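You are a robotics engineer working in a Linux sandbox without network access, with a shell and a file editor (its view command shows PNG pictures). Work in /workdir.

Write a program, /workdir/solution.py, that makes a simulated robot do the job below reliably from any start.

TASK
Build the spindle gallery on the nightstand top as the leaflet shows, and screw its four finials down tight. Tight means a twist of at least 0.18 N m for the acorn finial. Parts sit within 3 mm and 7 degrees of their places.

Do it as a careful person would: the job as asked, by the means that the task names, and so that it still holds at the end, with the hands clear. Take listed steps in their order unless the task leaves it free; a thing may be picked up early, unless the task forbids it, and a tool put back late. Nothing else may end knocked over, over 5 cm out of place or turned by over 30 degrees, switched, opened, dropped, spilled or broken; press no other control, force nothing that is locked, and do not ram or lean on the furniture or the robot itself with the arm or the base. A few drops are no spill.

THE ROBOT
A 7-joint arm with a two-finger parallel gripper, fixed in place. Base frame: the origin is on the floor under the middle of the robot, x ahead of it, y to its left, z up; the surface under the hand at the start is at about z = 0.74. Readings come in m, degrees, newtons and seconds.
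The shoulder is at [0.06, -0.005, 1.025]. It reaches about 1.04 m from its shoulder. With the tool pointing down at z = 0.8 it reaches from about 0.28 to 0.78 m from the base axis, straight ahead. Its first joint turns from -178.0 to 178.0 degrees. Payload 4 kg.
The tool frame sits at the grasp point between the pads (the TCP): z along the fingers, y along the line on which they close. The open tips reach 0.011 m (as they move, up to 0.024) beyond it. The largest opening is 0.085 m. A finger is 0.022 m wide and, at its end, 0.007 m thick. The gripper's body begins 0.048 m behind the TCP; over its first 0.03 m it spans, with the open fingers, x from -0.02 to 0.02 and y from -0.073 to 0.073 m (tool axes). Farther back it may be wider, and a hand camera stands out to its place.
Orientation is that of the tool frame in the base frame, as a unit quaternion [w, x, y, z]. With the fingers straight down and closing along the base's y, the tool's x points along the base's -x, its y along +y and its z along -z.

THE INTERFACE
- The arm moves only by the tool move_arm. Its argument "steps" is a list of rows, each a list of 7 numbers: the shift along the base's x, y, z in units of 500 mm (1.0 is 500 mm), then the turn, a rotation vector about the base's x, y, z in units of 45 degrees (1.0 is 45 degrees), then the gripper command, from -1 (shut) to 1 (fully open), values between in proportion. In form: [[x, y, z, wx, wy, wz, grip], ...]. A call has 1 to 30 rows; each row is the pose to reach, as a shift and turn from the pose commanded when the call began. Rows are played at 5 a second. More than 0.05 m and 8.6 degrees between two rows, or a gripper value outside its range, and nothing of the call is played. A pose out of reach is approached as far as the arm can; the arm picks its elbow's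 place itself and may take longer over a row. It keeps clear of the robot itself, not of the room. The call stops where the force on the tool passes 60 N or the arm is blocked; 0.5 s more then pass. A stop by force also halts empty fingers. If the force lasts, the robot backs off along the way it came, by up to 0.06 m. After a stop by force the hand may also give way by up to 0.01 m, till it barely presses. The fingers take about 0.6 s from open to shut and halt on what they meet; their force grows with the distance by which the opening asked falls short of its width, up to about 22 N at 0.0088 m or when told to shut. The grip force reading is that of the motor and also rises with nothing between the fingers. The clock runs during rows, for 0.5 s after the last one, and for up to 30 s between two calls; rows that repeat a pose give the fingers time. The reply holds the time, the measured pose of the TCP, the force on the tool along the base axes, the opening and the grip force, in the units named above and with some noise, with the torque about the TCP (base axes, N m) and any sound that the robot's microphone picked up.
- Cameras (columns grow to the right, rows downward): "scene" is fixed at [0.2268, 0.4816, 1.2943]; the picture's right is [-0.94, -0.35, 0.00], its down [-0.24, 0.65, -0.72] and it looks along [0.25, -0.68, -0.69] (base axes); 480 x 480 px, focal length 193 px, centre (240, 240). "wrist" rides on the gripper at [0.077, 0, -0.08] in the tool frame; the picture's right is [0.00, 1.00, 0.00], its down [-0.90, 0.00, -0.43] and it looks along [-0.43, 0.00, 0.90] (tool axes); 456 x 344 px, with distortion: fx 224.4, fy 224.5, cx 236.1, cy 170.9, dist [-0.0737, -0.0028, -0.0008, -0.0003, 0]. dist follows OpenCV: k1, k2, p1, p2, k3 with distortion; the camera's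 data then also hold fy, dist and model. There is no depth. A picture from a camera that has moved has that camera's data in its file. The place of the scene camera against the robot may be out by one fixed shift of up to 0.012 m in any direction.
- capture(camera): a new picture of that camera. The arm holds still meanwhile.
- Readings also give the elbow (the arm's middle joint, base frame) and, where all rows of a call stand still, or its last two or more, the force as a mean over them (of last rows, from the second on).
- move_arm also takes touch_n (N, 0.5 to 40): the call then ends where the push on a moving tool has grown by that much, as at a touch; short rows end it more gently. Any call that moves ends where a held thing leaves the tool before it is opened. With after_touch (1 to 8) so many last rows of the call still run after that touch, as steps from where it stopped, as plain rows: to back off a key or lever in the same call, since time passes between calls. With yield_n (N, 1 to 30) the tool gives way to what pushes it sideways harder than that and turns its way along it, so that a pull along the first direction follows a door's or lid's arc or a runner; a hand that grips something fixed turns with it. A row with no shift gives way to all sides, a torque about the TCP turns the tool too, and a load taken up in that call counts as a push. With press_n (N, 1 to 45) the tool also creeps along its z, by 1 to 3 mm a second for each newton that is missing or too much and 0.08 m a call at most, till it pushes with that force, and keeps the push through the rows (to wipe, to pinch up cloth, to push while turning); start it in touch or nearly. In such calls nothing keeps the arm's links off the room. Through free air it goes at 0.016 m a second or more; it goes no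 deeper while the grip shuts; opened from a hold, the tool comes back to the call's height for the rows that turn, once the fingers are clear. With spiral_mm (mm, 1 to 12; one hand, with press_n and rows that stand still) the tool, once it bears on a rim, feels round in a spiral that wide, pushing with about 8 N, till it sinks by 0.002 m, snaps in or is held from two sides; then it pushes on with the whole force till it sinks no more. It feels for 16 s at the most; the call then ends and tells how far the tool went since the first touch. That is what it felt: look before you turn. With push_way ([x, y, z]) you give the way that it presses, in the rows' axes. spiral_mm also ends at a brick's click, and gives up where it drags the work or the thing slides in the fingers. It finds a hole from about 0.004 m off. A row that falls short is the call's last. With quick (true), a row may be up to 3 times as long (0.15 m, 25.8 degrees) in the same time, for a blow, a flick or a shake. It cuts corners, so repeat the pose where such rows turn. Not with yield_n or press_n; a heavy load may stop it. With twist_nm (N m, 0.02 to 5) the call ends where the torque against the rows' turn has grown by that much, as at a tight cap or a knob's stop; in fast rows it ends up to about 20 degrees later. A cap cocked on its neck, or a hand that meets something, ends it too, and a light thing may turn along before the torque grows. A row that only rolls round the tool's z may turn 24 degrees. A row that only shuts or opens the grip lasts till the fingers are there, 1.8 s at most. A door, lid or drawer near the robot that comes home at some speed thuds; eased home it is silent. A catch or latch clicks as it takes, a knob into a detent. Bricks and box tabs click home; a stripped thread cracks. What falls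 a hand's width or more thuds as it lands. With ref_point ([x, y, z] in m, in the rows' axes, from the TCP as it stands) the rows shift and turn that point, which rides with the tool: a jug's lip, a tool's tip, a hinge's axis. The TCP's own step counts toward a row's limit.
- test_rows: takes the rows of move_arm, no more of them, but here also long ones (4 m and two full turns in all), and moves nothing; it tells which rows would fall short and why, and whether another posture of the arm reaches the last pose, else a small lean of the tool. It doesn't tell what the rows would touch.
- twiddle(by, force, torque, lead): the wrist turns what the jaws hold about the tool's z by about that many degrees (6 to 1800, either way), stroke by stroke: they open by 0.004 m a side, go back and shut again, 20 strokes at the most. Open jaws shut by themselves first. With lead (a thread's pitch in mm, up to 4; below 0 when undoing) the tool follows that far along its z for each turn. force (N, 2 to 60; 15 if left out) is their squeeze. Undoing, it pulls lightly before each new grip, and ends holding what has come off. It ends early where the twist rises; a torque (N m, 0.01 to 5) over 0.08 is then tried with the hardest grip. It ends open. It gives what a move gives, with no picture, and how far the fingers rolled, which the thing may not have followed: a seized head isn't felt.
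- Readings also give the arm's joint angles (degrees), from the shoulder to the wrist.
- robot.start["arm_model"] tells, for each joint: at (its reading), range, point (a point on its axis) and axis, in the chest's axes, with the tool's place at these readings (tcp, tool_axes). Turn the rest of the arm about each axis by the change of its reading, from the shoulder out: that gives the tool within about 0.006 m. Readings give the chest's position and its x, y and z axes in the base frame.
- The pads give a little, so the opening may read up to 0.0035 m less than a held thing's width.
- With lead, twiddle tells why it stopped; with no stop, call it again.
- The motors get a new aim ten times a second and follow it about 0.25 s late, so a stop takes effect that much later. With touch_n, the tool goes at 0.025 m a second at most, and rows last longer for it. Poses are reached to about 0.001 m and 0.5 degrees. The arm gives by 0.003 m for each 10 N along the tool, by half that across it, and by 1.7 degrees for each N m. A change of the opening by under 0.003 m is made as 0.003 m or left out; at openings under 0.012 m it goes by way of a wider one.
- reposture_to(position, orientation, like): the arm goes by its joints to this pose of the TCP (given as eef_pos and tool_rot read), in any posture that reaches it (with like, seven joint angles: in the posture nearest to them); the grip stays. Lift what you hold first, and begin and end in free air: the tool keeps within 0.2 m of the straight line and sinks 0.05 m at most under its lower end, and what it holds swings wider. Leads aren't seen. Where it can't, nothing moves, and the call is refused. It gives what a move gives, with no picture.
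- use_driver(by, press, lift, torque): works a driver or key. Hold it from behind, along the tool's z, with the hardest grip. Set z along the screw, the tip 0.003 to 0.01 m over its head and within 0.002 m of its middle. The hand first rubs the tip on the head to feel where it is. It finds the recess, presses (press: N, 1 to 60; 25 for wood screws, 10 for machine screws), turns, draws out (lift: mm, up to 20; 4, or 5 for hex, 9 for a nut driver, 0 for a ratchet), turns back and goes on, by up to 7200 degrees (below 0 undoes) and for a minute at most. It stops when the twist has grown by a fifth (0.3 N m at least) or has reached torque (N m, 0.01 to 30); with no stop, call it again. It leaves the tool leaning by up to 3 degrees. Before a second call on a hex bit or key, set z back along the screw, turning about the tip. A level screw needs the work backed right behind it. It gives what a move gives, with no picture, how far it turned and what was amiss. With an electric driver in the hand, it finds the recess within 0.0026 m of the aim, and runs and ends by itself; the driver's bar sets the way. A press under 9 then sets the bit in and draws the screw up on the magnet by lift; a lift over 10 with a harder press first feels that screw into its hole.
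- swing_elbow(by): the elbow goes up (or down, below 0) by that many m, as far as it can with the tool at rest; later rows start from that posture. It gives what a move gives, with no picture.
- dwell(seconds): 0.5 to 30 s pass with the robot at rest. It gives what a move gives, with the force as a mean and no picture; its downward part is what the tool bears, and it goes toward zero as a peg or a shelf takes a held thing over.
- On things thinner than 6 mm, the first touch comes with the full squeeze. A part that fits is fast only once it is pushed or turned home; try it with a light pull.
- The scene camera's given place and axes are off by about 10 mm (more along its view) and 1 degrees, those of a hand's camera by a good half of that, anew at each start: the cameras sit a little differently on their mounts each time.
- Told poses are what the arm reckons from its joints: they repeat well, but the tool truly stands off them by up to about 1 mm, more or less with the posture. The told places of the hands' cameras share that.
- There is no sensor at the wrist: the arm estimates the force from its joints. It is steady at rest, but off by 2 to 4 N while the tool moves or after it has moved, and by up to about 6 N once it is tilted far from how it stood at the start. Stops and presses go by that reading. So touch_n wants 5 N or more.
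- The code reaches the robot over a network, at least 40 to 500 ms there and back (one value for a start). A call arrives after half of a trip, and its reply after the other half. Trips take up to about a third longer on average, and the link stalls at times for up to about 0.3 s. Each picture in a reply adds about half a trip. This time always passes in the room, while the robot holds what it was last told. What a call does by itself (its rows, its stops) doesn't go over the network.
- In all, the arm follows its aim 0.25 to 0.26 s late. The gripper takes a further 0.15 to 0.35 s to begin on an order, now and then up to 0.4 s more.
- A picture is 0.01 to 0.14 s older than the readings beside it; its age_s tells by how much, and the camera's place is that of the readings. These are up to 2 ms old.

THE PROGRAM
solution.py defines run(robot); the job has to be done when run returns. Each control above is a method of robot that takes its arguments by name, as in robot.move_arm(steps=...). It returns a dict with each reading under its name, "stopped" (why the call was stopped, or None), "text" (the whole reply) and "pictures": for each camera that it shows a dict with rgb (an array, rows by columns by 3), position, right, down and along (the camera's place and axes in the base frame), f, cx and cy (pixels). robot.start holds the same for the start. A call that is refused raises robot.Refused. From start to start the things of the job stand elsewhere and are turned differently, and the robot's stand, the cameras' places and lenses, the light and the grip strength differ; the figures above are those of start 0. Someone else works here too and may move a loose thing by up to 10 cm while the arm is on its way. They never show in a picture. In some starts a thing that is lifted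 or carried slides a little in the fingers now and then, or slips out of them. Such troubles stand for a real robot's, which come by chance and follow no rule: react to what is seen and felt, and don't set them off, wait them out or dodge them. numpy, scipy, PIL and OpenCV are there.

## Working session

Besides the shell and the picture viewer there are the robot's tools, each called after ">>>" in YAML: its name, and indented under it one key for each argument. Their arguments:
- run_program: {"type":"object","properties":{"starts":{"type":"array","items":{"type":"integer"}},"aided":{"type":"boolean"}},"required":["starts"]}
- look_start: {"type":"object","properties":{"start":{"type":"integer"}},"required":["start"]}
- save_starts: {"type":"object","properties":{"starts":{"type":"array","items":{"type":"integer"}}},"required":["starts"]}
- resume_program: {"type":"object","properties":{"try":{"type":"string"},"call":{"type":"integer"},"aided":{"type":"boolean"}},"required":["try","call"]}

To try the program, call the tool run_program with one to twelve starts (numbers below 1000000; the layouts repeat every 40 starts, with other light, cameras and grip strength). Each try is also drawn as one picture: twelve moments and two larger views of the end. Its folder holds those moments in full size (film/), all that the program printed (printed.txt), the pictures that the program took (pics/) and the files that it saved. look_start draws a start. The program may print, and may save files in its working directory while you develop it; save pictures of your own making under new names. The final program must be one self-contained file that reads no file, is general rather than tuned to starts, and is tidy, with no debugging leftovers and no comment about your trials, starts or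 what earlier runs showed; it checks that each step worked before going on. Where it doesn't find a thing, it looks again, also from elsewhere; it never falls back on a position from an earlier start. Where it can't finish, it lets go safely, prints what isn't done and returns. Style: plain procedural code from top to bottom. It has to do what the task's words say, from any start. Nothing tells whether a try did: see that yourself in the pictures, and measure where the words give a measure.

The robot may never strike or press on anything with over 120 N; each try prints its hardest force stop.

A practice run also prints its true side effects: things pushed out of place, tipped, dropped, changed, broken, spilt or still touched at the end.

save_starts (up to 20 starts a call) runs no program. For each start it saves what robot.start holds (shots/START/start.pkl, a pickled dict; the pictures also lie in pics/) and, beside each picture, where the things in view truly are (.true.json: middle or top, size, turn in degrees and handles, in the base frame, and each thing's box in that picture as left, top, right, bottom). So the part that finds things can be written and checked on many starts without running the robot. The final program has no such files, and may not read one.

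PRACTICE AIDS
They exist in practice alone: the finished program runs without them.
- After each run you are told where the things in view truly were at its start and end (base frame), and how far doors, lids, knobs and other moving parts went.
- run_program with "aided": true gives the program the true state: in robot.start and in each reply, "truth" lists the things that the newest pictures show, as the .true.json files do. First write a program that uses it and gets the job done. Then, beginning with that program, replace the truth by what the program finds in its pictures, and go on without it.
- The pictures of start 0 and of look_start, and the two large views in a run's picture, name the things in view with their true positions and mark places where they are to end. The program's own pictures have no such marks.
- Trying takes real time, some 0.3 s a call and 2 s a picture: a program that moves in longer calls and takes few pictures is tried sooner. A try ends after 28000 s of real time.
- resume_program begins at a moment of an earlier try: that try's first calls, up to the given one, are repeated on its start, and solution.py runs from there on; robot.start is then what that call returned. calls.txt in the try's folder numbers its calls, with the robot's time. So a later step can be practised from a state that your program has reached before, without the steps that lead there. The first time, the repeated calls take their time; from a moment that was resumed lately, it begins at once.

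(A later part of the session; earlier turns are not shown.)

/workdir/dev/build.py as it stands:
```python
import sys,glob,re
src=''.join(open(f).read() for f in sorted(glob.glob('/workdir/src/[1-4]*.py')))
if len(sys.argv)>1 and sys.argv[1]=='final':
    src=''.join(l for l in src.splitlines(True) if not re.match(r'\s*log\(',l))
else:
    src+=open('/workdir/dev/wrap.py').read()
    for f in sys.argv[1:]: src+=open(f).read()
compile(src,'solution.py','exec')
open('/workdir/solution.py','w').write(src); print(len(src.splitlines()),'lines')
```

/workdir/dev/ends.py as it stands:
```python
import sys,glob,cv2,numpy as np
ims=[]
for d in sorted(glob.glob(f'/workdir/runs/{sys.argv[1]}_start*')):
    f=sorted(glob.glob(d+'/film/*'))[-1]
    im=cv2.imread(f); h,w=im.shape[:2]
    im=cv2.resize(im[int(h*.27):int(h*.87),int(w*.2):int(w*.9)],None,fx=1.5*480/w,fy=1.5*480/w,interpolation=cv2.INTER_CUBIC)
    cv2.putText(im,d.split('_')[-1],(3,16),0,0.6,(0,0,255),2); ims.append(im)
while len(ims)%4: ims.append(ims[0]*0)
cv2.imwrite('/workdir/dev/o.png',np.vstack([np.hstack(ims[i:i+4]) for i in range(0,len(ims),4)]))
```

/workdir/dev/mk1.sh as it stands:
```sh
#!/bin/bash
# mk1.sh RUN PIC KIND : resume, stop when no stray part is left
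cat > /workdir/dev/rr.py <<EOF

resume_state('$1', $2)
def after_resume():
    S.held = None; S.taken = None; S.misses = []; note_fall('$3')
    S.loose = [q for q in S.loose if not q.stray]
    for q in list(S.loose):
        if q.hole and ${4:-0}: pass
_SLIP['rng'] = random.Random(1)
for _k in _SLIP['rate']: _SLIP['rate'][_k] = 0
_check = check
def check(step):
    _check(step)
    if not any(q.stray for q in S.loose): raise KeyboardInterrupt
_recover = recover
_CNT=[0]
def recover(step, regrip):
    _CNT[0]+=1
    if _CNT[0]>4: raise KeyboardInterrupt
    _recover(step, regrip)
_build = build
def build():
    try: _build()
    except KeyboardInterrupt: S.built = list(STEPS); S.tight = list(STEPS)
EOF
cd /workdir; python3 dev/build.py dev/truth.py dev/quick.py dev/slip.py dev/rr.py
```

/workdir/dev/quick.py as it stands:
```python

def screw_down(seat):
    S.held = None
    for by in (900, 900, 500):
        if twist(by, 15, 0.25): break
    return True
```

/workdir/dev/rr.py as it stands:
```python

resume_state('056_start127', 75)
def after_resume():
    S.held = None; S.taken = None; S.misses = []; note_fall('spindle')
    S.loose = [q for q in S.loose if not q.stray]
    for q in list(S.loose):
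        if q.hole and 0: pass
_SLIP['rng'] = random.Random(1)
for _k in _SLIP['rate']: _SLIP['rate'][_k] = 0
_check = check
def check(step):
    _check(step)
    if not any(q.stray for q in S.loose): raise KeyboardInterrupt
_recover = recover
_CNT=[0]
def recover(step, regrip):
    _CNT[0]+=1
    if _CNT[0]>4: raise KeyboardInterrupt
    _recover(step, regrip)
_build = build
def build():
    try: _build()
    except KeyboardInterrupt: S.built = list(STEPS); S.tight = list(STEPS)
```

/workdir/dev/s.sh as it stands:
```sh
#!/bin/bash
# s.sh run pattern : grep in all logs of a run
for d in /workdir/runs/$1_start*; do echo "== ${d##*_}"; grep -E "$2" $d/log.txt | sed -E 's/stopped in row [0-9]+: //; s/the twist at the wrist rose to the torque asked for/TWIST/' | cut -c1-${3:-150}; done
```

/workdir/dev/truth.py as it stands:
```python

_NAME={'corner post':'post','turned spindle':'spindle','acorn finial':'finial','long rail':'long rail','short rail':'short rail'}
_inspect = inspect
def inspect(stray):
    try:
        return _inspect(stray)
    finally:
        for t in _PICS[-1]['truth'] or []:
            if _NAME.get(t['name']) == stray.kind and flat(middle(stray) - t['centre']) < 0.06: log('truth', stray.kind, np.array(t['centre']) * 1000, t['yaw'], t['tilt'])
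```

```bash
cd /workdir; grep -E "inspect|gripped|put down|TROUBLE|travel|unw|height" $(ls -d runs/*_start128 | tail -1)/log.txt | sed -E 's/stopped in row [0-9]+: //' | cut -c1-170 | head -20; dev/mk1.sh 056_start127 75 spindle
```

```text
[c1 p0] TROUBLE no spindle is to be found 
[c28 p13] inspect spindle [496.19 443.69 764.51] 22.9 0.616 lying 3
[c34 p13] gripped spindle 0.102 180 0 0.027 0.0129 [-0.06  0.03 -0.67] [  0.59  46.86   0.78 -23.91  20.     0.  ] 1102.5
[c51 p14] put down spindle (-0.045 -0.045) [ 3.05 -1.89  0.59] [  0.58  43.2    0.82  86.56 -70.     0.  ] 0.0396 None
[c70 p15] gripped spindle 0.0222 40 0 0.027 0.0129 [ 0.02  0.19 -0.21] [ 0.58 41.01  0.81 -1.75 -0.    0.  ] 1189.2
[c84 p17] height 0.376 TOUCH (-0.3 -1.4 0.8)
1903 lines
```

>>> resume_program:
  try: "056_start127"
  call: 295
  aided: true

```text
start 127: the program ran to its end; ended at 746 s after 32 calls; force stops 0; side effects: none; picture: runs/062_start127/film.png
truly, at the start (base frame, m): nightstand top middle [0.477, 0.173, 0.787], turned -90.0 degrees; corner post middle [0.543, -0.129, 0.765], turned -107.0 degrees; corner post middle [0.622, -0.3, 0.765], turned -60.0 degrees; corner post middle [0.487, -0.209, 0.765], turned 131.0 degrees; corner post middle [0.346, -0.257, 0.765], turned 105.0 degrees; turned spindle middle [0.395, 0.47, 0.783], turned -90.0 degrees; turned spindle middle [0.395, 0.425, 0.783], turned -90.0 degrees; turned spindle middle [0.395, 0.38, 0.783], turned -90.0 degrees; turned spindle middle [0.44, 0.47, 0.783], turned -90.0 degrees; turned spindle middle [0.44, 0.425, 0.783], turned -90.0 degrees; turned spindle middle [0.44, 0.38, 0.783], turned -90.0 degrees; turned spindle middle [0.485, 0.47, 0.783], turned -90.0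 degrees; turned spindle middle [0.485, 0.425, 0.783], turned -90.0 degrees; turned spindle middle [0.485, 0.38, 0.783], turned -90.0 degrees; long rail middle [0.334, 0.219, 0.748], turned -87.0 degrees; short rail middle [0.516, -0.059, 0.748], turned -1.0 degrees
truly, at the end (base frame, m): nightstand top middle [0.477, 0.173, 0.787], turned -90.0 degrees; corner post middle [0.549, 0.038, 0.783], turned -139.0 degrees; corner post middle [0.405, 0.309, 0.783], turned 95.0 degrees; corner post middle [0.405, 0.038, 0.783], turned 4.0 degrees; corner post middle [0.549, 0.308, 0.783], turned -173.0 degrees; turned spindle middle [0.395, 0.47, 0.783], turned -90.0 degrees; turned spindle middle [0.549, 0.218, 0.783], turned -95.0 degrees; turned spindle middle [0.549, 0.263, 0.783], turned -89.0 degrees; turned spindle middle [0.44, 0.47, 0.783], turned -90.0 degrees; turned spindle middle [0.44, 0.425, 0.783], turned -90.0 degrees; turned spindle middle [0.463, 0.369, 0.765], turned -113.0 degrees; turned spindle middle [0.485, 0.47, 0.783], turned -90.0 degrees; turned spindle middle [0.485, 0.425, 0.783], turned -90.0 degrees; turned spindle middle [0.485, 0.38, 0.783], turned -90.0 degrees; long rail middle [0.334, 0.219, 0.748], turned -87.0 degrees; short rail middle [0.516, -0.059, 0.748], turned -1.0 degrees
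20 built; 0 troubles; [c32 p3] END 745.7 cpu 1.34
```

```bash
cd /workdir; grep -E "inspect|gripped|put down|TROUBLE|travel|unw|height|blocked" $(ls -d runs/*_start127 | tail -1)/log.txt | sed -E 's/stopped in row [0-9]+: //' | cut -c1-170 | head -30
```

```text
[c7 p1] gripped spindle 0.0112 50 0 0.027 0.0129 [-0.17  0.41  0.  ] [ 0.54 51.83  0.81 -1.9  -0.    0.  ] 693.5
[c30 p3] height 0.735 TOUCH (-1 -1.8 1.7)
```

```bash
cd /workdir; sed -i "s/    for q in list(S.loose):/    S.loose.append(lying('spindle',np.array([0.4628,0.3703]),155.5,0.018))\n    for q in list(S.loose):/" dev/rr.py; python3 dev/build.py dev/truth.py dev/quick.py dev/slip.py dev/rr.py
```

```text
1904 lines
```

>>> resume_program:
  try: "056_start127"
  call: 295
  aided: true

```text
start 127: the program ran to its end; ended at 1268 s after 255 calls; force stops 0; side effects: none; picture: runs/063_start127/film.png
truly, at the start (base frame, m): nightstand top middle [0.477, 0.173, 0.787], turned -90.0 degrees; corner post middle [0.543, -0.129, 0.765], turned -107.0 degrees; corner post middle [0.622, -0.3, 0.765], turned -60.0 degrees; corner post middle [0.487, -0.209, 0.765], turned 131.0 degrees; corner post middle [0.346, -0.257, 0.765], turned 105.0 degrees; turned spindle middle [0.395, 0.47, 0.783], turned -90.0 degrees; turned spindle middle [0.395, 0.425, 0.783], turned -90.0 degrees; turned spindle middle [0.395, 0.38, 0.783], turned -90.0 degrees; turned spindle middle [0.44, 0.47, 0.783], turned -90.0 degrees; turned spindle middle [0.44, 0.425, 0.783], turned -90.0 degrees; turned spindle middle [0.44, 0.38, 0.783], turned -90.0 degrees; turned spindle middle [0.485, 0.47, 0.783], turned -90.0 degrees; turned spindle middle [0.485, 0.425, 0.783], turned -90.0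 degrees; turned spindle middle [0.485, 0.38, 0.783], turned -90.0 degrees; long rail middle [0.334, 0.219, 0.748], turned -87.0 degrees; short rail middle [0.516, -0.059, 0.748], turned -1.0 degrees
truly, at the end (base frame, m): nightstand top middle [0.477, 0.173, 0.787], turned -90.0 degrees; corner post middle [0.549, 0.038, 0.783], turned -139.0 degrees; corner post middle [0.405, 0.309, 0.783], turned 95.0 degrees; corner post middle [0.405, 0.038, 0.783], turned 4.0 degrees; corner post middle [0.549, 0.308, 0.783], turned -173.0 degrees; turned spindle middle [0.549, 0.083, 0.783], turned -89.0 degrees; turned spindle middle [0.549, 0.218, 0.783], turned -99.0 degrees; turned spindle middle [0.549, 0.263, 0.783], turned -89.0 degrees; turned spindle middle [0.453, 0.308, 0.783], turned -99.0 degrees; turned spindle middle [0.549, 0.128, 0.783], turned -99.0 degrees; turned spindle middle [0.453, 0.038, 0.783], turned -163.0 degrees; turned spindle middle [0.501, 0.038, 0.783], turned -129.0 degrees; turned spindle middle [0.501, 0.308, 0.783], turned -110.0 degrees; turned spindle middle [0.549, 0.173, 0.783], turned -90.0 degrees; long rail middle [0.334, 0.219, 0.748], turned -87.0 degrees; short rail middle [0.516, -0.059, 0.748], turned -1.0 degrees
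20 built; 0 troubles; [c255 p31] END 1267.4 cpu 19.9
```

```bash
cd /workdir; grep -E "inspect|gripped|put down|TROUBLE|travel|unw|height|blocked|drag" $(ls -d runs/*_start127 | tail -1)/log.txt | sed -E 's/stopped in row [0-9]+: //' | cut -c1-170 | head -30
```

```text
[c8 p3] inspect spindle [465.2  369.1  764.54] 155.5 0.35 lying 3
[c18 p3] gripped spindle 0.00405 0 0 0.027 0.0133 [ 0.93 -0.22 -0.17] [  0.54  43.43   0.79 112.07 -10.     0.  ] 730.3
[c25 p3] put down spindle None [ 0.37  0.1  -0.56] [  0.63  -7.31   0.77 -17.19 -10.     0.  ] 0.024 TOUCH
[c37 p4] gripped spindle 0.0112 50 0 0.027 0.0129 [-0.16 -0.2   0.18] [ 0.54 51.85  0.81 -1.92 -0.    0.  ] 773.7
[c54 p6] height 0.791 TOUCH (1 -3.2 0.8)
[c64 p7] gripped spindle 0.0111 40 0 0.027 0.0129 [-0.2  -0.13  0.18] [ 0.57 41.91  0.81 -1.98 -0.    0.  ] 827.0
[c78 p9] height 0.696 TOUCH (0.7 -1.7 1)
[c87 p10] gripped spindle 0.0112 50 0 0.027 0.0129 [-0.09  0.42  0.48] [ 0.57 48.27  0.81  1.66 -0.    0.  ] 876.2
[c101 p12] height 0.845 TOUCH (1.1 -3.6 0)
[c111 p13] gripped spindle 0.0112 50 0 0.027 0.0129 [ 0.22 -0.34  0.18] [ 0.58 54.6   0.81 -4.67 -0.    0.  ] 928.2
[c128 p15] height 0.645 TOUCH (0.4 -1.8 1.1)
[c135 p16] gripped spindle 0.0141 50 0 0.027 0.0129 [-0.31  0.06  0.11] [ 0.6  45.07  0.81  4.86 -0.    0.  ] 981.4
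[c149 p18] height 0.733 TOUCH (-1 -3.2 3)
[c156 p19] gripped spindle 0.0112 50 0 0.027 0.0129 [ 0.02 -0.36  0.11] [ 0.61 51.1   0.81 -1.18 -0.    0.  ] 1026.9
[c170 p21] height 0.623 TOUCH (1.2 -1 3.4)
[c178 p22] gripped spindle 0.0222 50 0 0.027 0.0129 [ 0.1   0.27 -0.1 ] [ 0.63 47.94  0.81  1.98 -0.    0.  ] 1073.7
[c192 p24] height 0.751 TOUCH (1.2 -1.6 2.4)
[c200 p27] inspect spindle [678.48 -79.86 746.54] -24.5 0.773 lying 3
[c209 p27] gripped spindle 0.0262 180 0 0.027 0.0129 [0.49 0.59 0.35] [  0.59  -6.32   0.77 -18.18  20.     0.  ] 1150.0
[c218 p28] put down spindle (-0.045 -0.045) [ 1.14 -0.41 -0.33] [  0.51  51.14   0.82  78.94 -70.    -0.  ] 0.0402 TOUCH
[c236 p29] gripped spindle 0.0222 50 0 0.027 0.0133 [ 0.1  -0.21 -0.29] [ 0.51 48.68  0.81  1.09 -0.    0.  ] 1225.9
[c253 p31] height 0.651 TOUCH (-0.7 -1.6 1.6)
```

```bash
cd /workdir; rm -rf dev/src_v8; cp -r src dev/src_v8; python3 dev/build.py final; python3 dev/lint.py 130; python3 dev/build.py
```

```text
1743 lines
unused top ['run']
dups []
S only stored set()
1827 lines
```

>>> run_program:
  starts: [69,70,71,72,73,74,75,76,77,78,79,80]

```text
start 69: the program ran to its end; ended at 2086 s after 777 calls; force stops 0; side effects: none; picture: runs/064_start69/film.png
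truly, at the start (base frame, m): nightstand top middle [0.484, 0.254, 0.787], turned -114.0 degrees; corner post middle [0.368, -0.133, 0.765], turned -178.0 degrees; corner post middle [0.426, -0.206, 0.765], turned -178.0 degrees; corner post middle [0.479, -0.108, 0.765], turned -25.0 degrees; corner post middle [0.288, -0.069, 0.765], turned -172.0 degrees; turned spindle middle [0.345, 0.57, 0.783], turned -90.0 degrees; turned spindle middle [0.345, 0.525, 0.783], turned -90.0 degrees; turned spindle middle [0.345, 0.48, 0.783], turned -90.0 degrees; turned spindle middle [0.39, 0.57, 0.783], turned -90.0 degrees; turned spindle middle [0.39, 0.525, 0.783], turned -90.0 degrees; turned spindle middle [0.39, 0.48, 0.783], turned -90.0 degrees; turned spindle middle [0.435, 0.57, 0.783], turned -90.0 degrees; turned spindle middle [0.435, 0.525, 0.783], turned -90.0 degrees; turned spindle middle [0.435, 0.48, 0.783], turned -90.0 degrees; long rail middle [0.297, 0.235, 0.748], turned -91.0 degrees; short rail middle [0.437, 0.04, 0.748], turned 2.0 degrees
truly, at the end (base frame, m): nightstand top middle [0.48, 0.258, 0.787], turned -114.0 degrees; corner post middle [0.49, 0.105, 0.783], turned 142.0 degrees; corner post middle [0.47, 0.41, 0.783], turned -41.0 degrees; corner post middle [0.359, 0.164, 0.783], turned 174.0 degrees; corner post middle [0.602, 0.351, 0.783], turned -36.0 degrees; turned spindle middle [0.558, 0.371, 0.783], turned -114.0 degrees; turned spindle middle [0.514, 0.391, 0.783], turned -114.0 degrees; long rail middle [0.546, 0.228, 0.816], turned -114.0 degrees; short rail middle [0.536, 0.381, 0.816], turned -24.0 degrees; short rail middle [0.425, 0.134, 0.816], turned -24.0 degrees; acorn finial middle [0.359, 0.164, 0.839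], turned 170.0 degrees; acorn finial middle [0.47, 0.41, 0.839], turned 116.0 degrees; acorn finial middle [0.491, 0.105, 0.839], turned 15.0 degrees; acorn finial middle [0.601, 0.351, 0.839], turned -173.0 degrees; leaflet middle [0.786, 0.216, 0.873], turned -87.0 degrees
20 built; 0 troubles; [c777 p84] END 2086.2 cpu 37.9

start 70: the program ran to its end; ended at 2021 s after 649 calls; force stops 0; side effects: none; picture: runs/064_start70/film.png
truly, at the start (base frame, m): nightstand top middle [0.497, 0.17, 0.787], turned -85.0 degrees; corner post middle [0.534, -0.23, 0.765], turned 78.0 degrees; corner post middle [0.682, -0.11, 0.765], turned -7.0 degrees; corner post middle [0.336, -0.124, 0.765], turned -40.0 degrees; corner post middle [0.319, -0.081, 0.765], turned 175.0 degrees; turned spindle middle [0.395, 0.47, 0.783], turned -90.0 degrees; turned spindle middle [0.395, 0.425, 0.783], turned -90.0 degrees; turned spindle middle [0.395, 0.38, 0.783], turned -90.0 degrees; turned spindle middle [0.44, 0.47, 0.783], turned -90.0 degrees; turned spindle middle [0.44, 0.425, 0.783], turned -90.0 degrees; turned spindle middle [0.44, 0.38, 0.783], turned -90.0 degrees; turned spindle middle [0.485, 0.47, 0.783], turned -90.0 degrees; turned spindle middle [0.485, 0.425, 0.783], turned -90.0 degrees; turned spindle middle [0.485, 0.38, 0.783], turned -90.0 degrees; long rail middle [0.349, 0.162, 0.748], turned 95.0 degrees; short rail middle [0.546, -0.136, 0.748], turned -21.0 degrees
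truly, at the end (base frame, m): nightstand top middle [0.496, 0.17, 0.787], turned -85.0 degrees; corner post middle [0.412, 0.299, 0.783], turned -120.0 degrees; corner post middle [0.436, 0.029, 0.783], turned -134.0 degrees; corner post middle [0.556, 0.312, 0.783], turned 24.0 degrees; corner post middle [0.58, 0.042, 0.783], turned 170.0 degrees; turned spindle middle [0.508, 0.307, 0.783], turned -104.0 degrees; turned spindle middle [0.484, 0.034, 0.783], turned -133.0 degrees; turned spindle middle [0.46, 0.303, 0.783], turned -97.0 degrees; long rail middle [0.568, 0.177, 0.816], turned 95.0 degrees; short rail middle [0.508, 0.036, 0.816], turned 5.0 degrees; short rail middle [0.484, 0.305, 0.816], turned 5.0 degrees; acorn finial middle [0.556, 0.311, 0.839], turned -149.0 degrees; acorn finial middle [0.412, 0.298, 0.839], turned 27.0 degrees; acorn finial middle [0.579, 0.042, 0.839], turned -4.0 degrees; acorn finial middle [0.436, 0.029, 0.839], turned -142.0 degrees
Trouble: a post slipped out of the fingers.
20 built; 2 troubles; [c649 p95] END 2021.3 cpu 44.1

start 71: the program ran to its end; ended at 1900 s after 580 calls; force stops 0; side effects: none; picture: runs/064_start71/film.png
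truly, at the start (base frame, m): nightstand top middle [0.496, 0.17, 0.787], turned -87.0 degrees; corner post middle [0.572, -0.09, 0.765], turned -172.0 degrees; corner post middle [0.535, -0.135, 0.765], turned -57.0 degrees; corner post middle [0.519, -0.332, 0.765], turned -79.0 degrees; corner post middle [0.299, -0.057, 0.765], turned 137.0 degrees; turned spindle middle [0.345, 0.47, 0.783], turned -90.0 degrees; turned spindle middle [0.345, 0.425, 0.783], turned -90.0 degrees; turned spindle middle [0.345, 0.38, 0.783], turned -90.0 degrees; turned spindle middle [0.39, 0.47, 0.783], turned -90.0 degrees; turned spindle middle [0.39, 0.425, 0.783], turned -90.0 degrees; turned spindle middle [0.39, 0.38, 0.783], turned -90.0 degrees; turned spindle middle [0.435, 0.47, 0.783], turned -90.0 degrees; turned spindle middle [0.435, 0.425, 0.783], turned -90.0 degrees; turned spindle middle [0.435, 0.38, 0.783], turned -90.0 degrees; long rail middle [0.334, 0.158, 0.748], turned -93.0 degrees; short rail middle [0.421, -0.07, 0.748], turned 8.0 degrees
truly, at the end (base frame, m): nightstand top middle [0.495, 0.168, 0.787], turned -87.0 degrees; corner post middle [0.416, 0.299, 0.783], turned -26.0 degrees; corner post middle [0.43, 0.03, 0.783], turned -177.0 degrees; corner post middle [0.56, 0.307, 0.783], turned 93.0 degrees; turned spindle middle [0.513, 0.304, 0.783], turned -106.0 degrees; turned spindle middle [0.526, 0.034, 0.783], turned -136.0 degrees; turned spindle middle [0.465, 0.302, 0.783], turned -106.0 degrees; long rail middle [0.567, 0.172, 0.816], turned -87.0 degrees; short rail middle [0.502, 0.033, 0.816], turned 3.0 degrees; short rail middle [0.489, 0.303, 0.816], turned 3.0 degrees; acorn finial middle [0.417, 0.299, 0.839],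 turned 82.0 degrees; acorn finial middle [0.43, 0.029, 0.839], turned -158.0 degrees; acorn finial middle [0.574, 0.036, 0.839], turned 100.0 degrees; acorn finial middle [0.561, 0.306, 0.839], turned -162.0 degrees; leaflet middle [0.782, 0.106, 0.873], turned -79.0 degrees
20 built; 0 troubles; [c580 p79] END 1899.6 cpu 36.4

start 72: the program ran to its end; ended at 2027 s after 612 calls; force stops 0; side effects: none; picture: runs/064_start72/film.png
truly, at the start (base frame, m): nightstand top middle [0.316, 0.465, 0.787], turned -52.0 degrees; corner post middle [0.546, 0.024, 0.765], turned 171.0 degrees; corner post middle [0.633, 0.192, 0.765], turned -68.0 degrees; corner post middle [0.265, 0.312, 0.765], turned -120.0 degrees; corner post middle [0.76, 0.174, 0.765], turned 120.0 degrees; turned spindle middle [0.017, 0.612, 0.783], turned -45.0 degrees; turned spindle middle [0.049, 0.58, 0.783], turned -45.0 degrees; turned spindle middle [0.081, 0.548, 0.783], turned -45.0 degrees; turned spindle middle [0.049, 0.643, 0.783], turned -45.0 degrees; turned spindle middle [0.081, 0.612, 0.783], turned -45.0 degrees; turned spindle middle [0.113, 0.58, 0.783], turned -45.0 degrees; turned spindle middle [0.081, 0.675, 0.783], turned -45.0 degrees; turned spindle middle [0.113, 0.644, 0.783], turned -45.0 degrees; turned spindle middle [0.145, 0.612, 0.783], turned -45.0 degrees; long rail middle [0.408, 0.169, 0.748], turned 135.0 degrees; short rail middle [0.516, 0.344, 0.748], turned 50.0 degrees
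truly, at the end (base frame, m): nightstand top middle [0.315, 0.463, 0.787], turned -53.0 degrees; corner post middle [0.176, 0.527, 0.783], turned 80.0 degrees; corner post middle [0.291, 0.615, 0.783], turned -102.0 degrees; corner post middle [0.34, 0.312, 0.783], turned 4.0 degrees; turned spindle middle [0.345, 0.543, 0.783], turned -62.0 degrees; turned spindle middle [0.318, 0.578, 0.783], turned -44.0 degrees; turned spindle middle [0.214, 0.556, 0.783], turned -63.0 degrees; turned spindle middle [0.372, 0.507, 0.783], turned -54.0 degrees; turned spindle middle [0.253, 0.585, 0.783], turned -64.0 degrees; long rail middle [0.372, 0.507, 0.816], turned -53.0 degrees; short rail middle [0.397, 0.356, 0.816], turned 37.0 degrees; short rail middle [0.233, 0.571, 0.816], turned 37.0 degrees; acorn finial middle [0.176, 0.527, 0.839], turned 67.0 degrees; acorn finial middle [0.291, 0.614, 0.839], turned 19.0 degrees; acorn finial middle [0.34, 0.312, 0.839], turned -94.0 degrees; acorn finial middle [0.454, 0.4, 0.839], turned -125.0 degrees
20 built; 0 troubles; [c612 p84] END 2027.1 cpu 37.5

start 73: the program ran to its end; ended at 2001 s after 658 calls; force stops 0; side effects: none; picture: runs/064_start73/film.png
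truly, at the start (base frame, m): nightstand top middle [0.391, 0.534, 0.787], turned -49.0 degrees; corner post middle [0.375, 0.258, 0.765], turned 53.0 degrees; corner post middle [0.331, 0.308, 0.765], turned 83.0 degrees; corner post middle [0.701, 0.211, 0.765], turned 16.0 degrees; corner post middle [0.554, 0.318, 0.765], turned 26.0 degrees; turned spindle middle [0.053, 0.647, 0.783], turned -45.0 degrees; turned spindle middle [0.085, 0.615, 0.783], turned -45.0 degrees; turned spindle middle [0.116, 0.583, 0.783], turned -45.0 degrees; turned spindle middle [0.085, 0.679, 0.783], turned -45.0 degrees; turned spindle middle [0.116, 0.647, 0.783], turned -45.0 degrees; turned spindle middle [0.148, 0.615, 0.783], turned -45.0 degrees; turned spindle middle [0.116, 0.711, 0.783], turned -45.0 degrees; turned spindle middle [0.148, 0.679, 0.783], turned -45.0 degrees; turned spindle middle [0.18, 0.647, 0.783], turned -45.0 degrees; long rail middle [0.178, 0.442, 0.748], turned 137.0 degrees; short rail middle [0.567, 0.21, 0.748], turned 40.0 degrees
truly, at the end (base frame, m): nightstand top middle [0.375, 0.504, 0.787], turned -43.0 degrees; corner post middle [0.325, 0.649, 0.783], turned 102.0 degrees; corner post middle [0.426, 0.36, 0.783], turned -93.0 degrees; corner post middle [0.227, 0.543, 0.783], turned 173.0 degrees; turned spindle middle [0.458, 0.526, 0.783], turned -53.0 degrees; turned spindle middle [0.391, 0.587, 0.783], turned -43.0 degrees; turned spindle middle [0.358, 0.618, 0.783], turned -44.0 degrees; turned spindle middle [0.26, 0.578, 0.783], turned -54.0 degrees; turned spindle middle [0.491, 0.496, 0.783], turned -33.0 degrees; turned spindle middle [0.425, 0.557, 0.783], turned -44.0 degrees; turned spindle middle [0.293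, 0.614, 0.783], turned -55.0 degrees; long rail middle [0.424, 0.557, 0.816], turned -43.0 degrees; short rail middle [0.276, 0.596, 0.816], turned 47.0 degrees; short rail middle [0.475, 0.412, 0.816], turned 47.0 degrees; acorn finial middle [0.325, 0.649, 0.839], turned 172.0 degrees; acorn finial middle [0.227, 0.543, 0.839], turned -78.0 degrees
20 built; 0 troubles; [c658 p105] END 2001.2 cpu 43.1

start 74: the program ran to its end; ended at 2030 s after 684 calls; force stops 0; side effects: none; picture: runs/064_start74/film.png
truly, at the start (base frame, m): nightstand top middle [0.351, 0.56, 0.787], turned -30.0 degrees; corner post middle [0.572, 0.4, 0.765], turned 12.0 degrees; corner post middle [0.517, 0.269, 0.765], turned 86.0 degrees; corner post middle [0.579, 0.203, 0.765], turned 178.0 degrees; corner post middle [0.369, 0.226, 0.765], turned -179.0 degrees; turned spindle middle [0.017, 0.682, 0.783], turned -45.0 degrees; turned spindle middle [0.049, 0.651, 0.783], turned -45.0 degrees; turned spindle middle [0.049, 0.714, 0.783], turned -45.0 degrees; turned spindle middle [0.081, 0.682, 0.783], turned -45.0 degrees; turned spindle middle [0.081, 0.746, 0.783], turned -45.0 degrees; turned spindle middle [0.113, 0.714, 0.783], turned -45.0 degrees; long rail middle [-0.023, 0.639, 0.748], turned 133.0 degrees; short rail middle [0.469, 0.37, 0.748], turned 47.0 degrees; short rail middle [0.47, 0.298, 0.748], turned 51.0 degrees; acorn finial middle [0.47, 0.169, 0.755], turned -169.0 degrees; acorn finial middle [0.612, 0.262, 0.755], turned 59.0 degrees
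truly, at the end (base frame, m): nightstand top middle [0.364, 0.534, 0.787], turned -31.0 degrees; corner post middle [0.444, 0.403, 0.783], turned -120.0 degrees; corner post middle [0.212, 0.541, 0.783], turned -9.0 degrees; corner post middle [0.285, 0.665, 0.783], turned -117.0 degrees; turned spindle middle [0.362, 0.619, 0.783], turned -40.0 degrees; turned spindle middle [0.323, 0.642, 0.783], turned -22.0 degrees; turned spindle middle [0.236, 0.582, 0.783], turned -60.0 degrees; turned spindle middle [0.401, 0.596, 0.783], turned -31.0 degrees; turned spindle middle [0.26, 0.624, 0.783], turned -61.0 degrees; long rail middle [0.401, 0.596, 0.816], turned 149.0 degrees; short rail middle [0.481, 0.466, 0.816], turned 59.0 degrees; short rail middle [0.248, 0.603, 0.816], turned 60.0 degrees; acorn finial middle [0.285, 0.665, 0.839], turned -119.0 degrees; acorn finial middle [0.517, 0.527, 0.839], turned 19.0 degrees; acorn finial middle [0.211, 0.541, 0.839], turned 67.0 degrees; acorn finial middle [0.444, 0.403, 0.839], turned 167.0 degrees
Trouble: the grip missed a finial.
20 built; 1 troubles; [c684 p106] END 2030.4 cpu 45.2

start 75: the program ran to its end; ended at 2507 s after 809 calls; force stops 0; side effects: none; picture: runs/064_start75/film.png
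truly, at the start (base frame, m): nightstand top middle [0.62, 0.164, 0.787], turned -76.0 degrees; corner post middle [0.445, -0.225, 0.765], turned -139.0 degrees; corner post middle [0.64, -0.207, 0.765], turned 75.0 degrees; corner post middle [0.649, -0.299, 0.765], turned 143.0 degrees; corner post middle [0.517, -0.328, 0.765], turned -106.0 degrees; turned spindle middle [0.495, 0.47, 0.783], turned -90.0 degrees; turned spindle middle [0.495, 0.425, 0.783], turned -90.0 degrees; turned spindle middle [0.495, 0.38, 0.783], turned -90.0 degrees; turned spindle middle [0.54, 0.47, 0.783], turned -90.0 degrees; turned spindle middle [0.54, 0.425, 0.783], turned -90.0 degrees; turned spindle middle [0.54, 0.38, 0.783], turned -90.0 degrees; turned spindle middle [0.585, 0.47, 0.783], turned -90.0 degrees; turned spindle middle [0.585, 0.425, 0.783], turned -90.0 degrees; turned spindle middle [0.585, 0.38, 0.783], turned -90.0 degrees; long rail middle [0.452, 0.141, 0.748], turned -94.0 degrees; short rail middle [0.567, -0.066, 0.748], turned -3.0 degrees
truly, at the end (base frame, m): nightstand top middle [0.62, 0.164, 0.787], turned -76.0 degrees; corner post middle [0.658, 0.312, 0.783], turned -58.0 degrees; corner post middle [0.518, 0.278, 0.783], turned -119.0 degrees; corner post middle [0.581, 0.015, 0.783], turned 46.0 degrees; turned spindle middle [0.7, 0.137, 0.783], turned -163.0 degrees; turned spindle middle [0.679, 0.224, 0.783], turned -77.0 degrees; turned spindle middle [0.669, 0.268, 0.783], turned -70.0 degrees; turned spindle middle [0.565, 0.289, 0.783], turned -97.0 degrees; turned spindle middle [0.711, 0.093, 0.783], turned -168.0 degrees; turned spindle middle [0.69, 0.181, 0.783], turned -78.0 degrees; turned spindle middle [0.612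, 0.301, 0.783], turned -98.0 degrees; long rail middle [0.69, 0.181, 0.816], turned -76.0 degrees; short rail middle [0.588, 0.295, 0.816], turned 14.0 degrees; short rail middle [0.651, 0.033, 0.816], turned 14.0 degrees; acorn finial middle [0.518, 0.278, 0.839], turned 178.0 degrees; acorn finial middle [0.581, 0.016, 0.839], turned -134.0 degrees
Trouble: a spindle slipped out of the fingers.
20 built; 1 troubles; [c809 p114] END 2507.1 cpu 53.6

start 76: the program ran to its end; ended at 2124 s after 621 calls; force stops 0; side effects: none; picture: runs/064_start76/film.png
truly, at the start (base frame, m): nightstand top middle [0.565, 0.233, 0.787], turned -89.0 degrees; corner post middle [0.416, -0.027, 0.765], turned -66.0 degrees; corner post middle [0.558, -0.105, 0.765], turned -44.0 degrees; corner post middle [0.51, -0.084, 0.765], turned 26.0 degrees; corner post middle [0.483, -0.298, 0.765], turned 48.0 degrees; turned spindle middle [0.445, 0.52, 0.783], turned -90.0 degrees; turned spindle middle [0.445, 0.475, 0.783], turned -90.0 degrees; turned spindle middle [0.445, 0.43, 0.783], turned -90.0 degrees; turned spindle middle [0.49, 0.52, 0.783], turned -90.0 degrees; turned spindle middle [0.49, 0.475, 0.783], turned -90.0 degrees; turned spindle middle [0.49, 0.43, 0.783], turned -90.0 degrees; turned spindle middle [0.535, 0.52, 0.783], turned -90.0 degrees; turned spindle middle [0.535, 0.475, 0.783], turned -90.0 degrees; turned spindle middle [0.535, 0.43, 0.783], turned -90.0 degrees; long rail middle [0.41, 0.2, 0.748], turned -93.0 degrees; short rail middle [0.558, -0.001, 0.748], turned 9.0 degrees
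truly, at the end (base frame, m): nightstand top middle [0.564, 0.232, 0.787], turned -90.0 degrees; corner post middle [0.635, 0.368, 0.783], turned -21.0 degrees; corner post middle [0.491, 0.368, 0.783], turned 96.0 degrees; corner post middle [0.636, 0.098, 0.783], turned -14.0 degrees; corner post middle [0.492, 0.097, 0.783], turned -63.0 degrees; turned spindle middle [0.587, 0.368, 0.783], turned -108.0 degrees; turned spindle middle [0.636, 0.233, 0.783], turned -99.0 degrees; turned spindle middle [0.635, 0.323, 0.783], turned -89.0 degrees; turned spindle middle [0.636, 0.143, 0.783], turned -89.0 degrees; turned spindle middle [0.635, 0.278, 0.783], turned -99.0 degrees; turned spindle middle [0.539, 0.368, 0.783], turned -98.0 degrees; turned spindle middle [0.636, 0.188, 0.783], turned -91.0 degrees; long rail middle [0.636, 0.233, 0.816], turned -90.0 degrees; short rail middle [0.563, 0.368, 0.816], turned 0.0 degrees; short rail middle [0.565, 0.098, 0.816], turned 0.0 degrees; acorn finial middle [0.636, 0.098, 0.839], turned -127.0 degrees
Trouble: something is in the way at a short rail.
20 built; 1 troubles; [c621 p91] END 2123.3 cpu 41.8

start 77: the program ran to its end; ended at 1873 s after 612 calls; force stops 0; side effects: none; picture: runs/064_start77/film.png
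truly, at the start (base frame, m): nightstand top middle [0.282, 0.508, 0.787], turned -37.0 degrees; corner post middle [0.623, 0.294, 0.765], turned -131.0 degrees; corner post middle [0.542, 0.107, 0.765], turned 88.0 degrees; corner post middle [0.447, 0.125, 0.765], turned -108.0 degrees; corner post middle [0.441, 0.313, 0.765], turned -151.0 degrees; turned spindle middle [-0.018, 0.647, 0.783], turned -45.0 degrees; turned spindle middle [0.014, 0.615, 0.783], turned -45.0 degrees; turned spindle middle [0.046, 0.583, 0.783], turned -45.0 degrees; turned spindle middle [0.014, 0.679, 0.783], turned -45.0 degrees; turned spindle middle [0.046, 0.647, 0.783], turned -45.0 degrees; turned spindle middle [0.078, 0.615, 0.783], turned -45.0 degrees; turned spindle middle [0.046, 0.711, 0.783], turned -45.0 degrees; turned spindle middle [0.078, 0.679, 0.783], turned -45.0 degrees; turned spindle middle [0.109, 0.647, 0.783], turned -45.0 degrees; long rail middle [0.172, 0.382, 0.748], turned -48.0 degrees; short rail middle [0.715, 0.348, 0.748], turned -77.0 degrees
truly, at the end (base frame, m): nightstand top middle [0.283, 0.509, 0.787], turned -37.0 degrees; corner post middle [0.132, 0.533, 0.783], turned -107.0 degrees; corner post middle [0.218, 0.648, 0.783], turned -35.0 degrees; turned spindle middle [0.189, 0.61, 0.783], turned -66.0 degrees; turned spindle middle [0.326, 0.567, 0.783], turned -47.0 degrees; turned spindle middle [0.254, 0.621, 0.783], turned -36.0 degrees; turned spindle middle [0.362, 0.54, 0.783], turned -47.0 degrees; turned spindle middle [0.29, 0.594, 0.783], turned -38.0 degrees; turned spindle middle [0.16, 0.571, 0.783], turned -47.0 degrees; turned spindle middle [0.398, 0.512, 0.783], turned -27.0 degrees; long rail middle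 [0.326, 0.567, 0.816], turned -37.0 degrees; short rail middle [0.391, 0.428, 0.816], turned 53.0 degrees; short rail middle [0.175, 0.591, 0.816], turned 53.0 degrees; acorn finial middle [0.434, 0.485, 0.839], turned 54.0 degrees; acorn finial middle [0.218, 0.648, 0.839], turned 121.0 degrees; acorn finial middle [0.347, 0.37, 0.839], turned 144.0 degrees
Trouble: the grip missed a finial.
20 built; 1 troubles; [c612 p91] END 1873.1 cpu 43.4

start 78: the program ran to its end; ended at 1896 s after 611 calls; force stops 0; side effects: none; picture: runs/064_start78/film.png
truly, at the start (base frame, m): nightstand top middle [0.479, 0.226, 0.787], turned -92.0 degrees; corner post middle [0.692, -0.201, 0.765], turned 63.0 degrees; corner post middle [0.533, -0.11, 0.765], turned 153.0 degrees; corner post middle [0.281, -0.03, 0.765], turned 127.0 degrees; corner post middle [0.45, -0.112, 0.765], turned 83.0 degrees; turned spindle middle [0.345, 0.52, 0.783], turned -90.0 degrees; turned spindle middle [0.345, 0.475, 0.783], turned -90.0 degrees; turned spindle middle [0.345, 0.43, 0.783], turned -90.0 degrees; turned spindle middle [0.39, 0.52, 0.783], turned -90.0 degrees; turned spindle middle [0.39, 0.475, 0.783], turned -90.0 degrees; turned spindle middle [0.39, 0.43, 0.783], turned -90.0 degrees; turned spindle middle [0.435, 0.52, 0.783], turned -90.0 degrees; turned spindle middle [0.435, 0.475, 0.783], turned -90.0 degrees; turned spindle middle [0.435, 0.43, 0.783], turned -90.0 degrees; long rail middle [0.33, 0.24, 0.748], turned -85.0 degrees; short rail middle [0.4, 0.003, 0.748], turned -26.0 degrees
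truly, at the end (base frame, m): nightstand top middle [0.479, 0.224, 0.787], turned -92.0 degrees; corner post middle [0.401, 0.093, 0.783], turned -67.0 degrees; corner post middle [0.412, 0.363, 0.783], turned -66.0 degrees; corner post middle [0.557, 0.356, 0.783], turned 38.0 degrees; corner post middle [0.545, 0.087, 0.783], turned 51.0 degrees; turned spindle middle [0.509, 0.358, 0.783], turned -101.0 degrees; turned spindle middle [0.554, 0.311, 0.783], turned -92.0 degrees; turned spindle middle [0.552, 0.266, 0.783], turned -111.0 degrees; turned spindle middle [0.461, 0.36, 0.783], turned -108.0 degrees; long rail middle [0.551, 0.221, 0.816], turned -92.0 degrees; short rail middle [0.485, 0.359, 0.816], turned -2.0 degrees; short rail middle [0.473, 0.09, 0.816], turned -2.0 degrees; acorn finial middle [0.401, 0.092, 0.839], turned -58.0 degrees; acorn finial middle [0.545, 0.086, 0.839], turned 94.0 degrees; acorn finial middle [0.412, 0.362, 0.839], turned -107.0 degrees; acorn finial middle [0.556, 0.356, 0.839], turned 179.0 degrees
20 built; 0 troubles; [c611 p79] END 1895.7 cpu 36.7

start 79: the program ran to its end; ended at 1964 s after 617 calls; force stops 0; side effects: none; picture: runs/064_start79/film.png
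truly, at the start (base frame, m): nightstand top middle [0.295, 0.533, 0.787], turned -52.0 degrees; corner post middle [0.673, 0.468, 0.765], turned 157.0 degrees; corner post middle [0.667, 0.391, 0.765], turned 106.0 degrees; corner post middle [0.534, 0.035, 0.765], turned 79.0 degrees; corner post middle [0.259, 0.285, 0.765], turned -106.0 degrees; turned spindle middle [-0.018, 0.647, 0.783], turned -45.0 degrees; turned spindle middle [0.014, 0.615, 0.783], turned -45.0 degrees; turned spindle middle [0.046, 0.583, 0.783], turned -45.0 degrees; turned spindle middle [0.014, 0.679, 0.783], turned -45.0 degrees; turned spindle middle [0.046, 0.647, 0.783], turned -45.0 degrees; turned spindle middle [0.078, 0.615, 0.783], turned -45.0 degrees; turned spindle middle [0.046, 0.711, 0.783], turned -45.0 degrees; turned spindle middle [0.078, 0.679, 0.783], turned -45.0 degrees; turned spindle middle [0.109, 0.647, 0.783], turned -45.0 degrees; long rail middle [0.204, 0.416, 0.748], turned 139.0 degrees; short rail middle [0.412, 0.345, 0.748], turned 52.0 degrees
truly, at the end (base frame, m): nightstand top middle [0.296, 0.519, 0.787], turned -51.0 degrees; corner post middle [0.155, 0.58, 0.783], turned -117.0 degrees; turned spindle middle [0.231, 0.64, 0.783], turned -61.0 degrees; turned spindle middle [0.353, 0.564, 0.783], turned -60.0 degrees; turned spindle middle [0.296, 0.634, 0.783], turned -50.0 degrees; turned spindle middle [0.381, 0.529, 0.783], turned -60.0 degrees; turned spindle middle [0.324, 0.599, 0.783], turned -53.0 degrees; turned spindle middle [0.193, 0.61, 0.783], turned -52.0 degrees; turned spindle middle [0.409, 0.494, 0.783], turned -43.0 degrees; long rail middle [0.352, 0.564, 0.816], turned 129.0 degrees; short rail middle [0.381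, 0.414, 0.816], turned 39.0 degrees; short rail middle [0.212, 0.625, 0.816], turned 39.0 degrees; acorn finial middle [0.268, 0.669, 0.839], turned 33.0 degrees; acorn finial middle [0.156, 0.579, 0.839], turned 46.0 degrees; acorn finial middle [0.437, 0.459, 0.839], turned 2.0 degrees; acorn finial middle [0.325, 0.369, 0.839], turned 2.0 degrees
20 built; 0 troubles; [c617 p90] END 1964.0 cpu 39.8

start 80: the program ran to its end; ended at 2034 s after 634 calls; force stops 0; side effects: none; picture: runs/064_start80/film.png
truly, at the start (base frame, m): nightstand top middle [0.492, 0.11, 0.787], turned -94.0 degrees; corner post middle [0.529, -0.34, 0.765], turned 30.0 degrees; corner post middle [0.314, -0.436, 0.765], turned -121.0 degrees; corner post middle [0.277, -0.248, 0.765], turned 37.0 degrees; corner post middle [0.319, -0.071, 0.765], turned 179.0 degrees; turned spindle middle [0.345, 0.42, 0.783], turned -90.0 degrees; turned spindle middle [0.345, 0.375, 0.783], turned -90.0 degrees; turned spindle middle [0.345, 0.33, 0.783], turned -90.0 degrees; turned spindle middle [0.39, 0.42, 0.783], turned -90.0 degrees; turned spindle middle [0.39, 0.375, 0.783], turned -90.0 degrees; turned spindle middle [0.39, 0.33, 0.783], turned -90.0 degrees; turned spindle middle [0.435, 0.42, 0.783], turned -90.0 degrees; turned spindle middle [0.435, 0.375, 0.783], turned -90.0 degrees; turned spindle middle [0.435, 0.33, 0.783], turned -90.0 degrees; long rail middle [0.33, 0.109, 0.748], turned -77.0 degrees; short rail middle [0.433, -0.094, 0.748], turned -2.0 degrees
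truly, at the end (base frame, m): nightstand top middle [0.49, 0.111, 0.787], turned -95.0 degrees; corner post middle [0.406, -0.017, 0.783], turned -83.0 degrees; corner post middle [0.431, 0.253, 0.783], turned 67.0 degrees; corner post middle [0.549, -0.03, 0.783], turned 13.0 degrees; corner post middle [0.575, 0.239, 0.783], turned -137.0 degrees; turned spindle middle [0.527, 0.244, 0.783], turned -115.0 degrees; turned spindle middle [0.479, 0.248, 0.783], turned -107.0 degrees; long rail middle [0.562, 0.105, 0.816], turned -95.0 degrees; short rail middle [0.503, 0.246, 0.816], turned -5.0 degrees; short rail middle [0.478, -0.023, 0.816], turned -5.0 degrees; acorn finial middle [0.574, 0.239, 0.839], turned 150.0 degrees; acorn finial middle [0.406, -0.016, 0.839], turned 163.0 degrees; acorn finial middle [0.431, 0.253, 0.839], turned 107.0 degrees; acorn finial middle [0.549, -0.03, 0.839], turned -2.0 degrees; leaflet middle [0.764, 0.07, 0.873], turned -85.0 degrees
20 built; 0 troubles; [c634 p79] END 2033.8 cpu 36.6
```

```bash
cd /workdir; python3 dev/ends.py 064; dev/s.sh 064 "twiddle 45|TROUBLE|SOUND|unwind|travel st" 130 | awk '/twiddle/{n=split($0,a," "); printf "[%s %s] ", a[5], a[n-1]; next} {print ""; printf "%s ", $0}'
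```

```text
== start69 [0.25 1] [0.25 1] [0.25 1] [0.25 2] 
== start70 
[c48 p19] TROUBLE in put_in a post slipped out of the fingers 
[c48 p19] TROUBLE a post slipped out of the fingers  [0.25 45] [0.23 1] [0.25 1] [0.25 1] [0.25 2] 
== start71 [0.25 37] [0.23 2] [0.25 2] [0.25 1] [0.25 1] 
== start72 [0.25 27] [0.23 1] [0.25 1] [0.25 1] [0.25 2] 
== start73 [0.25 45] [0.23 2] [0.25 1] [0.25 1] [0.25 1] 
== start74 [0.25 2] 
[c536 p82] TROUBLE the grip missed a finial  [0.25 2] [0.25 1] [0.25 45] [0.23 2] 
== start75 
[c340 p55] TROUBLE a spindle slipped out of the fingers  [0.25 34] [0.23 2] [0.25 45] [0.23 45] [0.21 10] [0.25 1] [0.25 11] 
== start76 
[c407 p61] TROUBLE something is in the way at a short rail  [0.25 2] [0.25 45] [0.23 45] [0.21 1] [0.25 1] [0.25 2] 
== start77 
[c459 p69] TROUBLE the grip missed a finial  [0.25 1] [0.25 45] [0.23 45] [0.21 10] [0.25 1] [0.25 11] 
== start78 [0.25 1] [0.25 7] [0.25 1] [0.25 1] 
== start79 [0.25 45] [0.23 45] [0.21 2] [0.25 1] [0.25 2] [0.25 1] 
== start80 [0.25 1] [0.25 2] [0.25 45] [0.23 45] [0.21 45] [0.2 45] [0.2 45] [0.19 45] [0.25 27] [0.23 45] [0.21 2] [0.25 8] 
```

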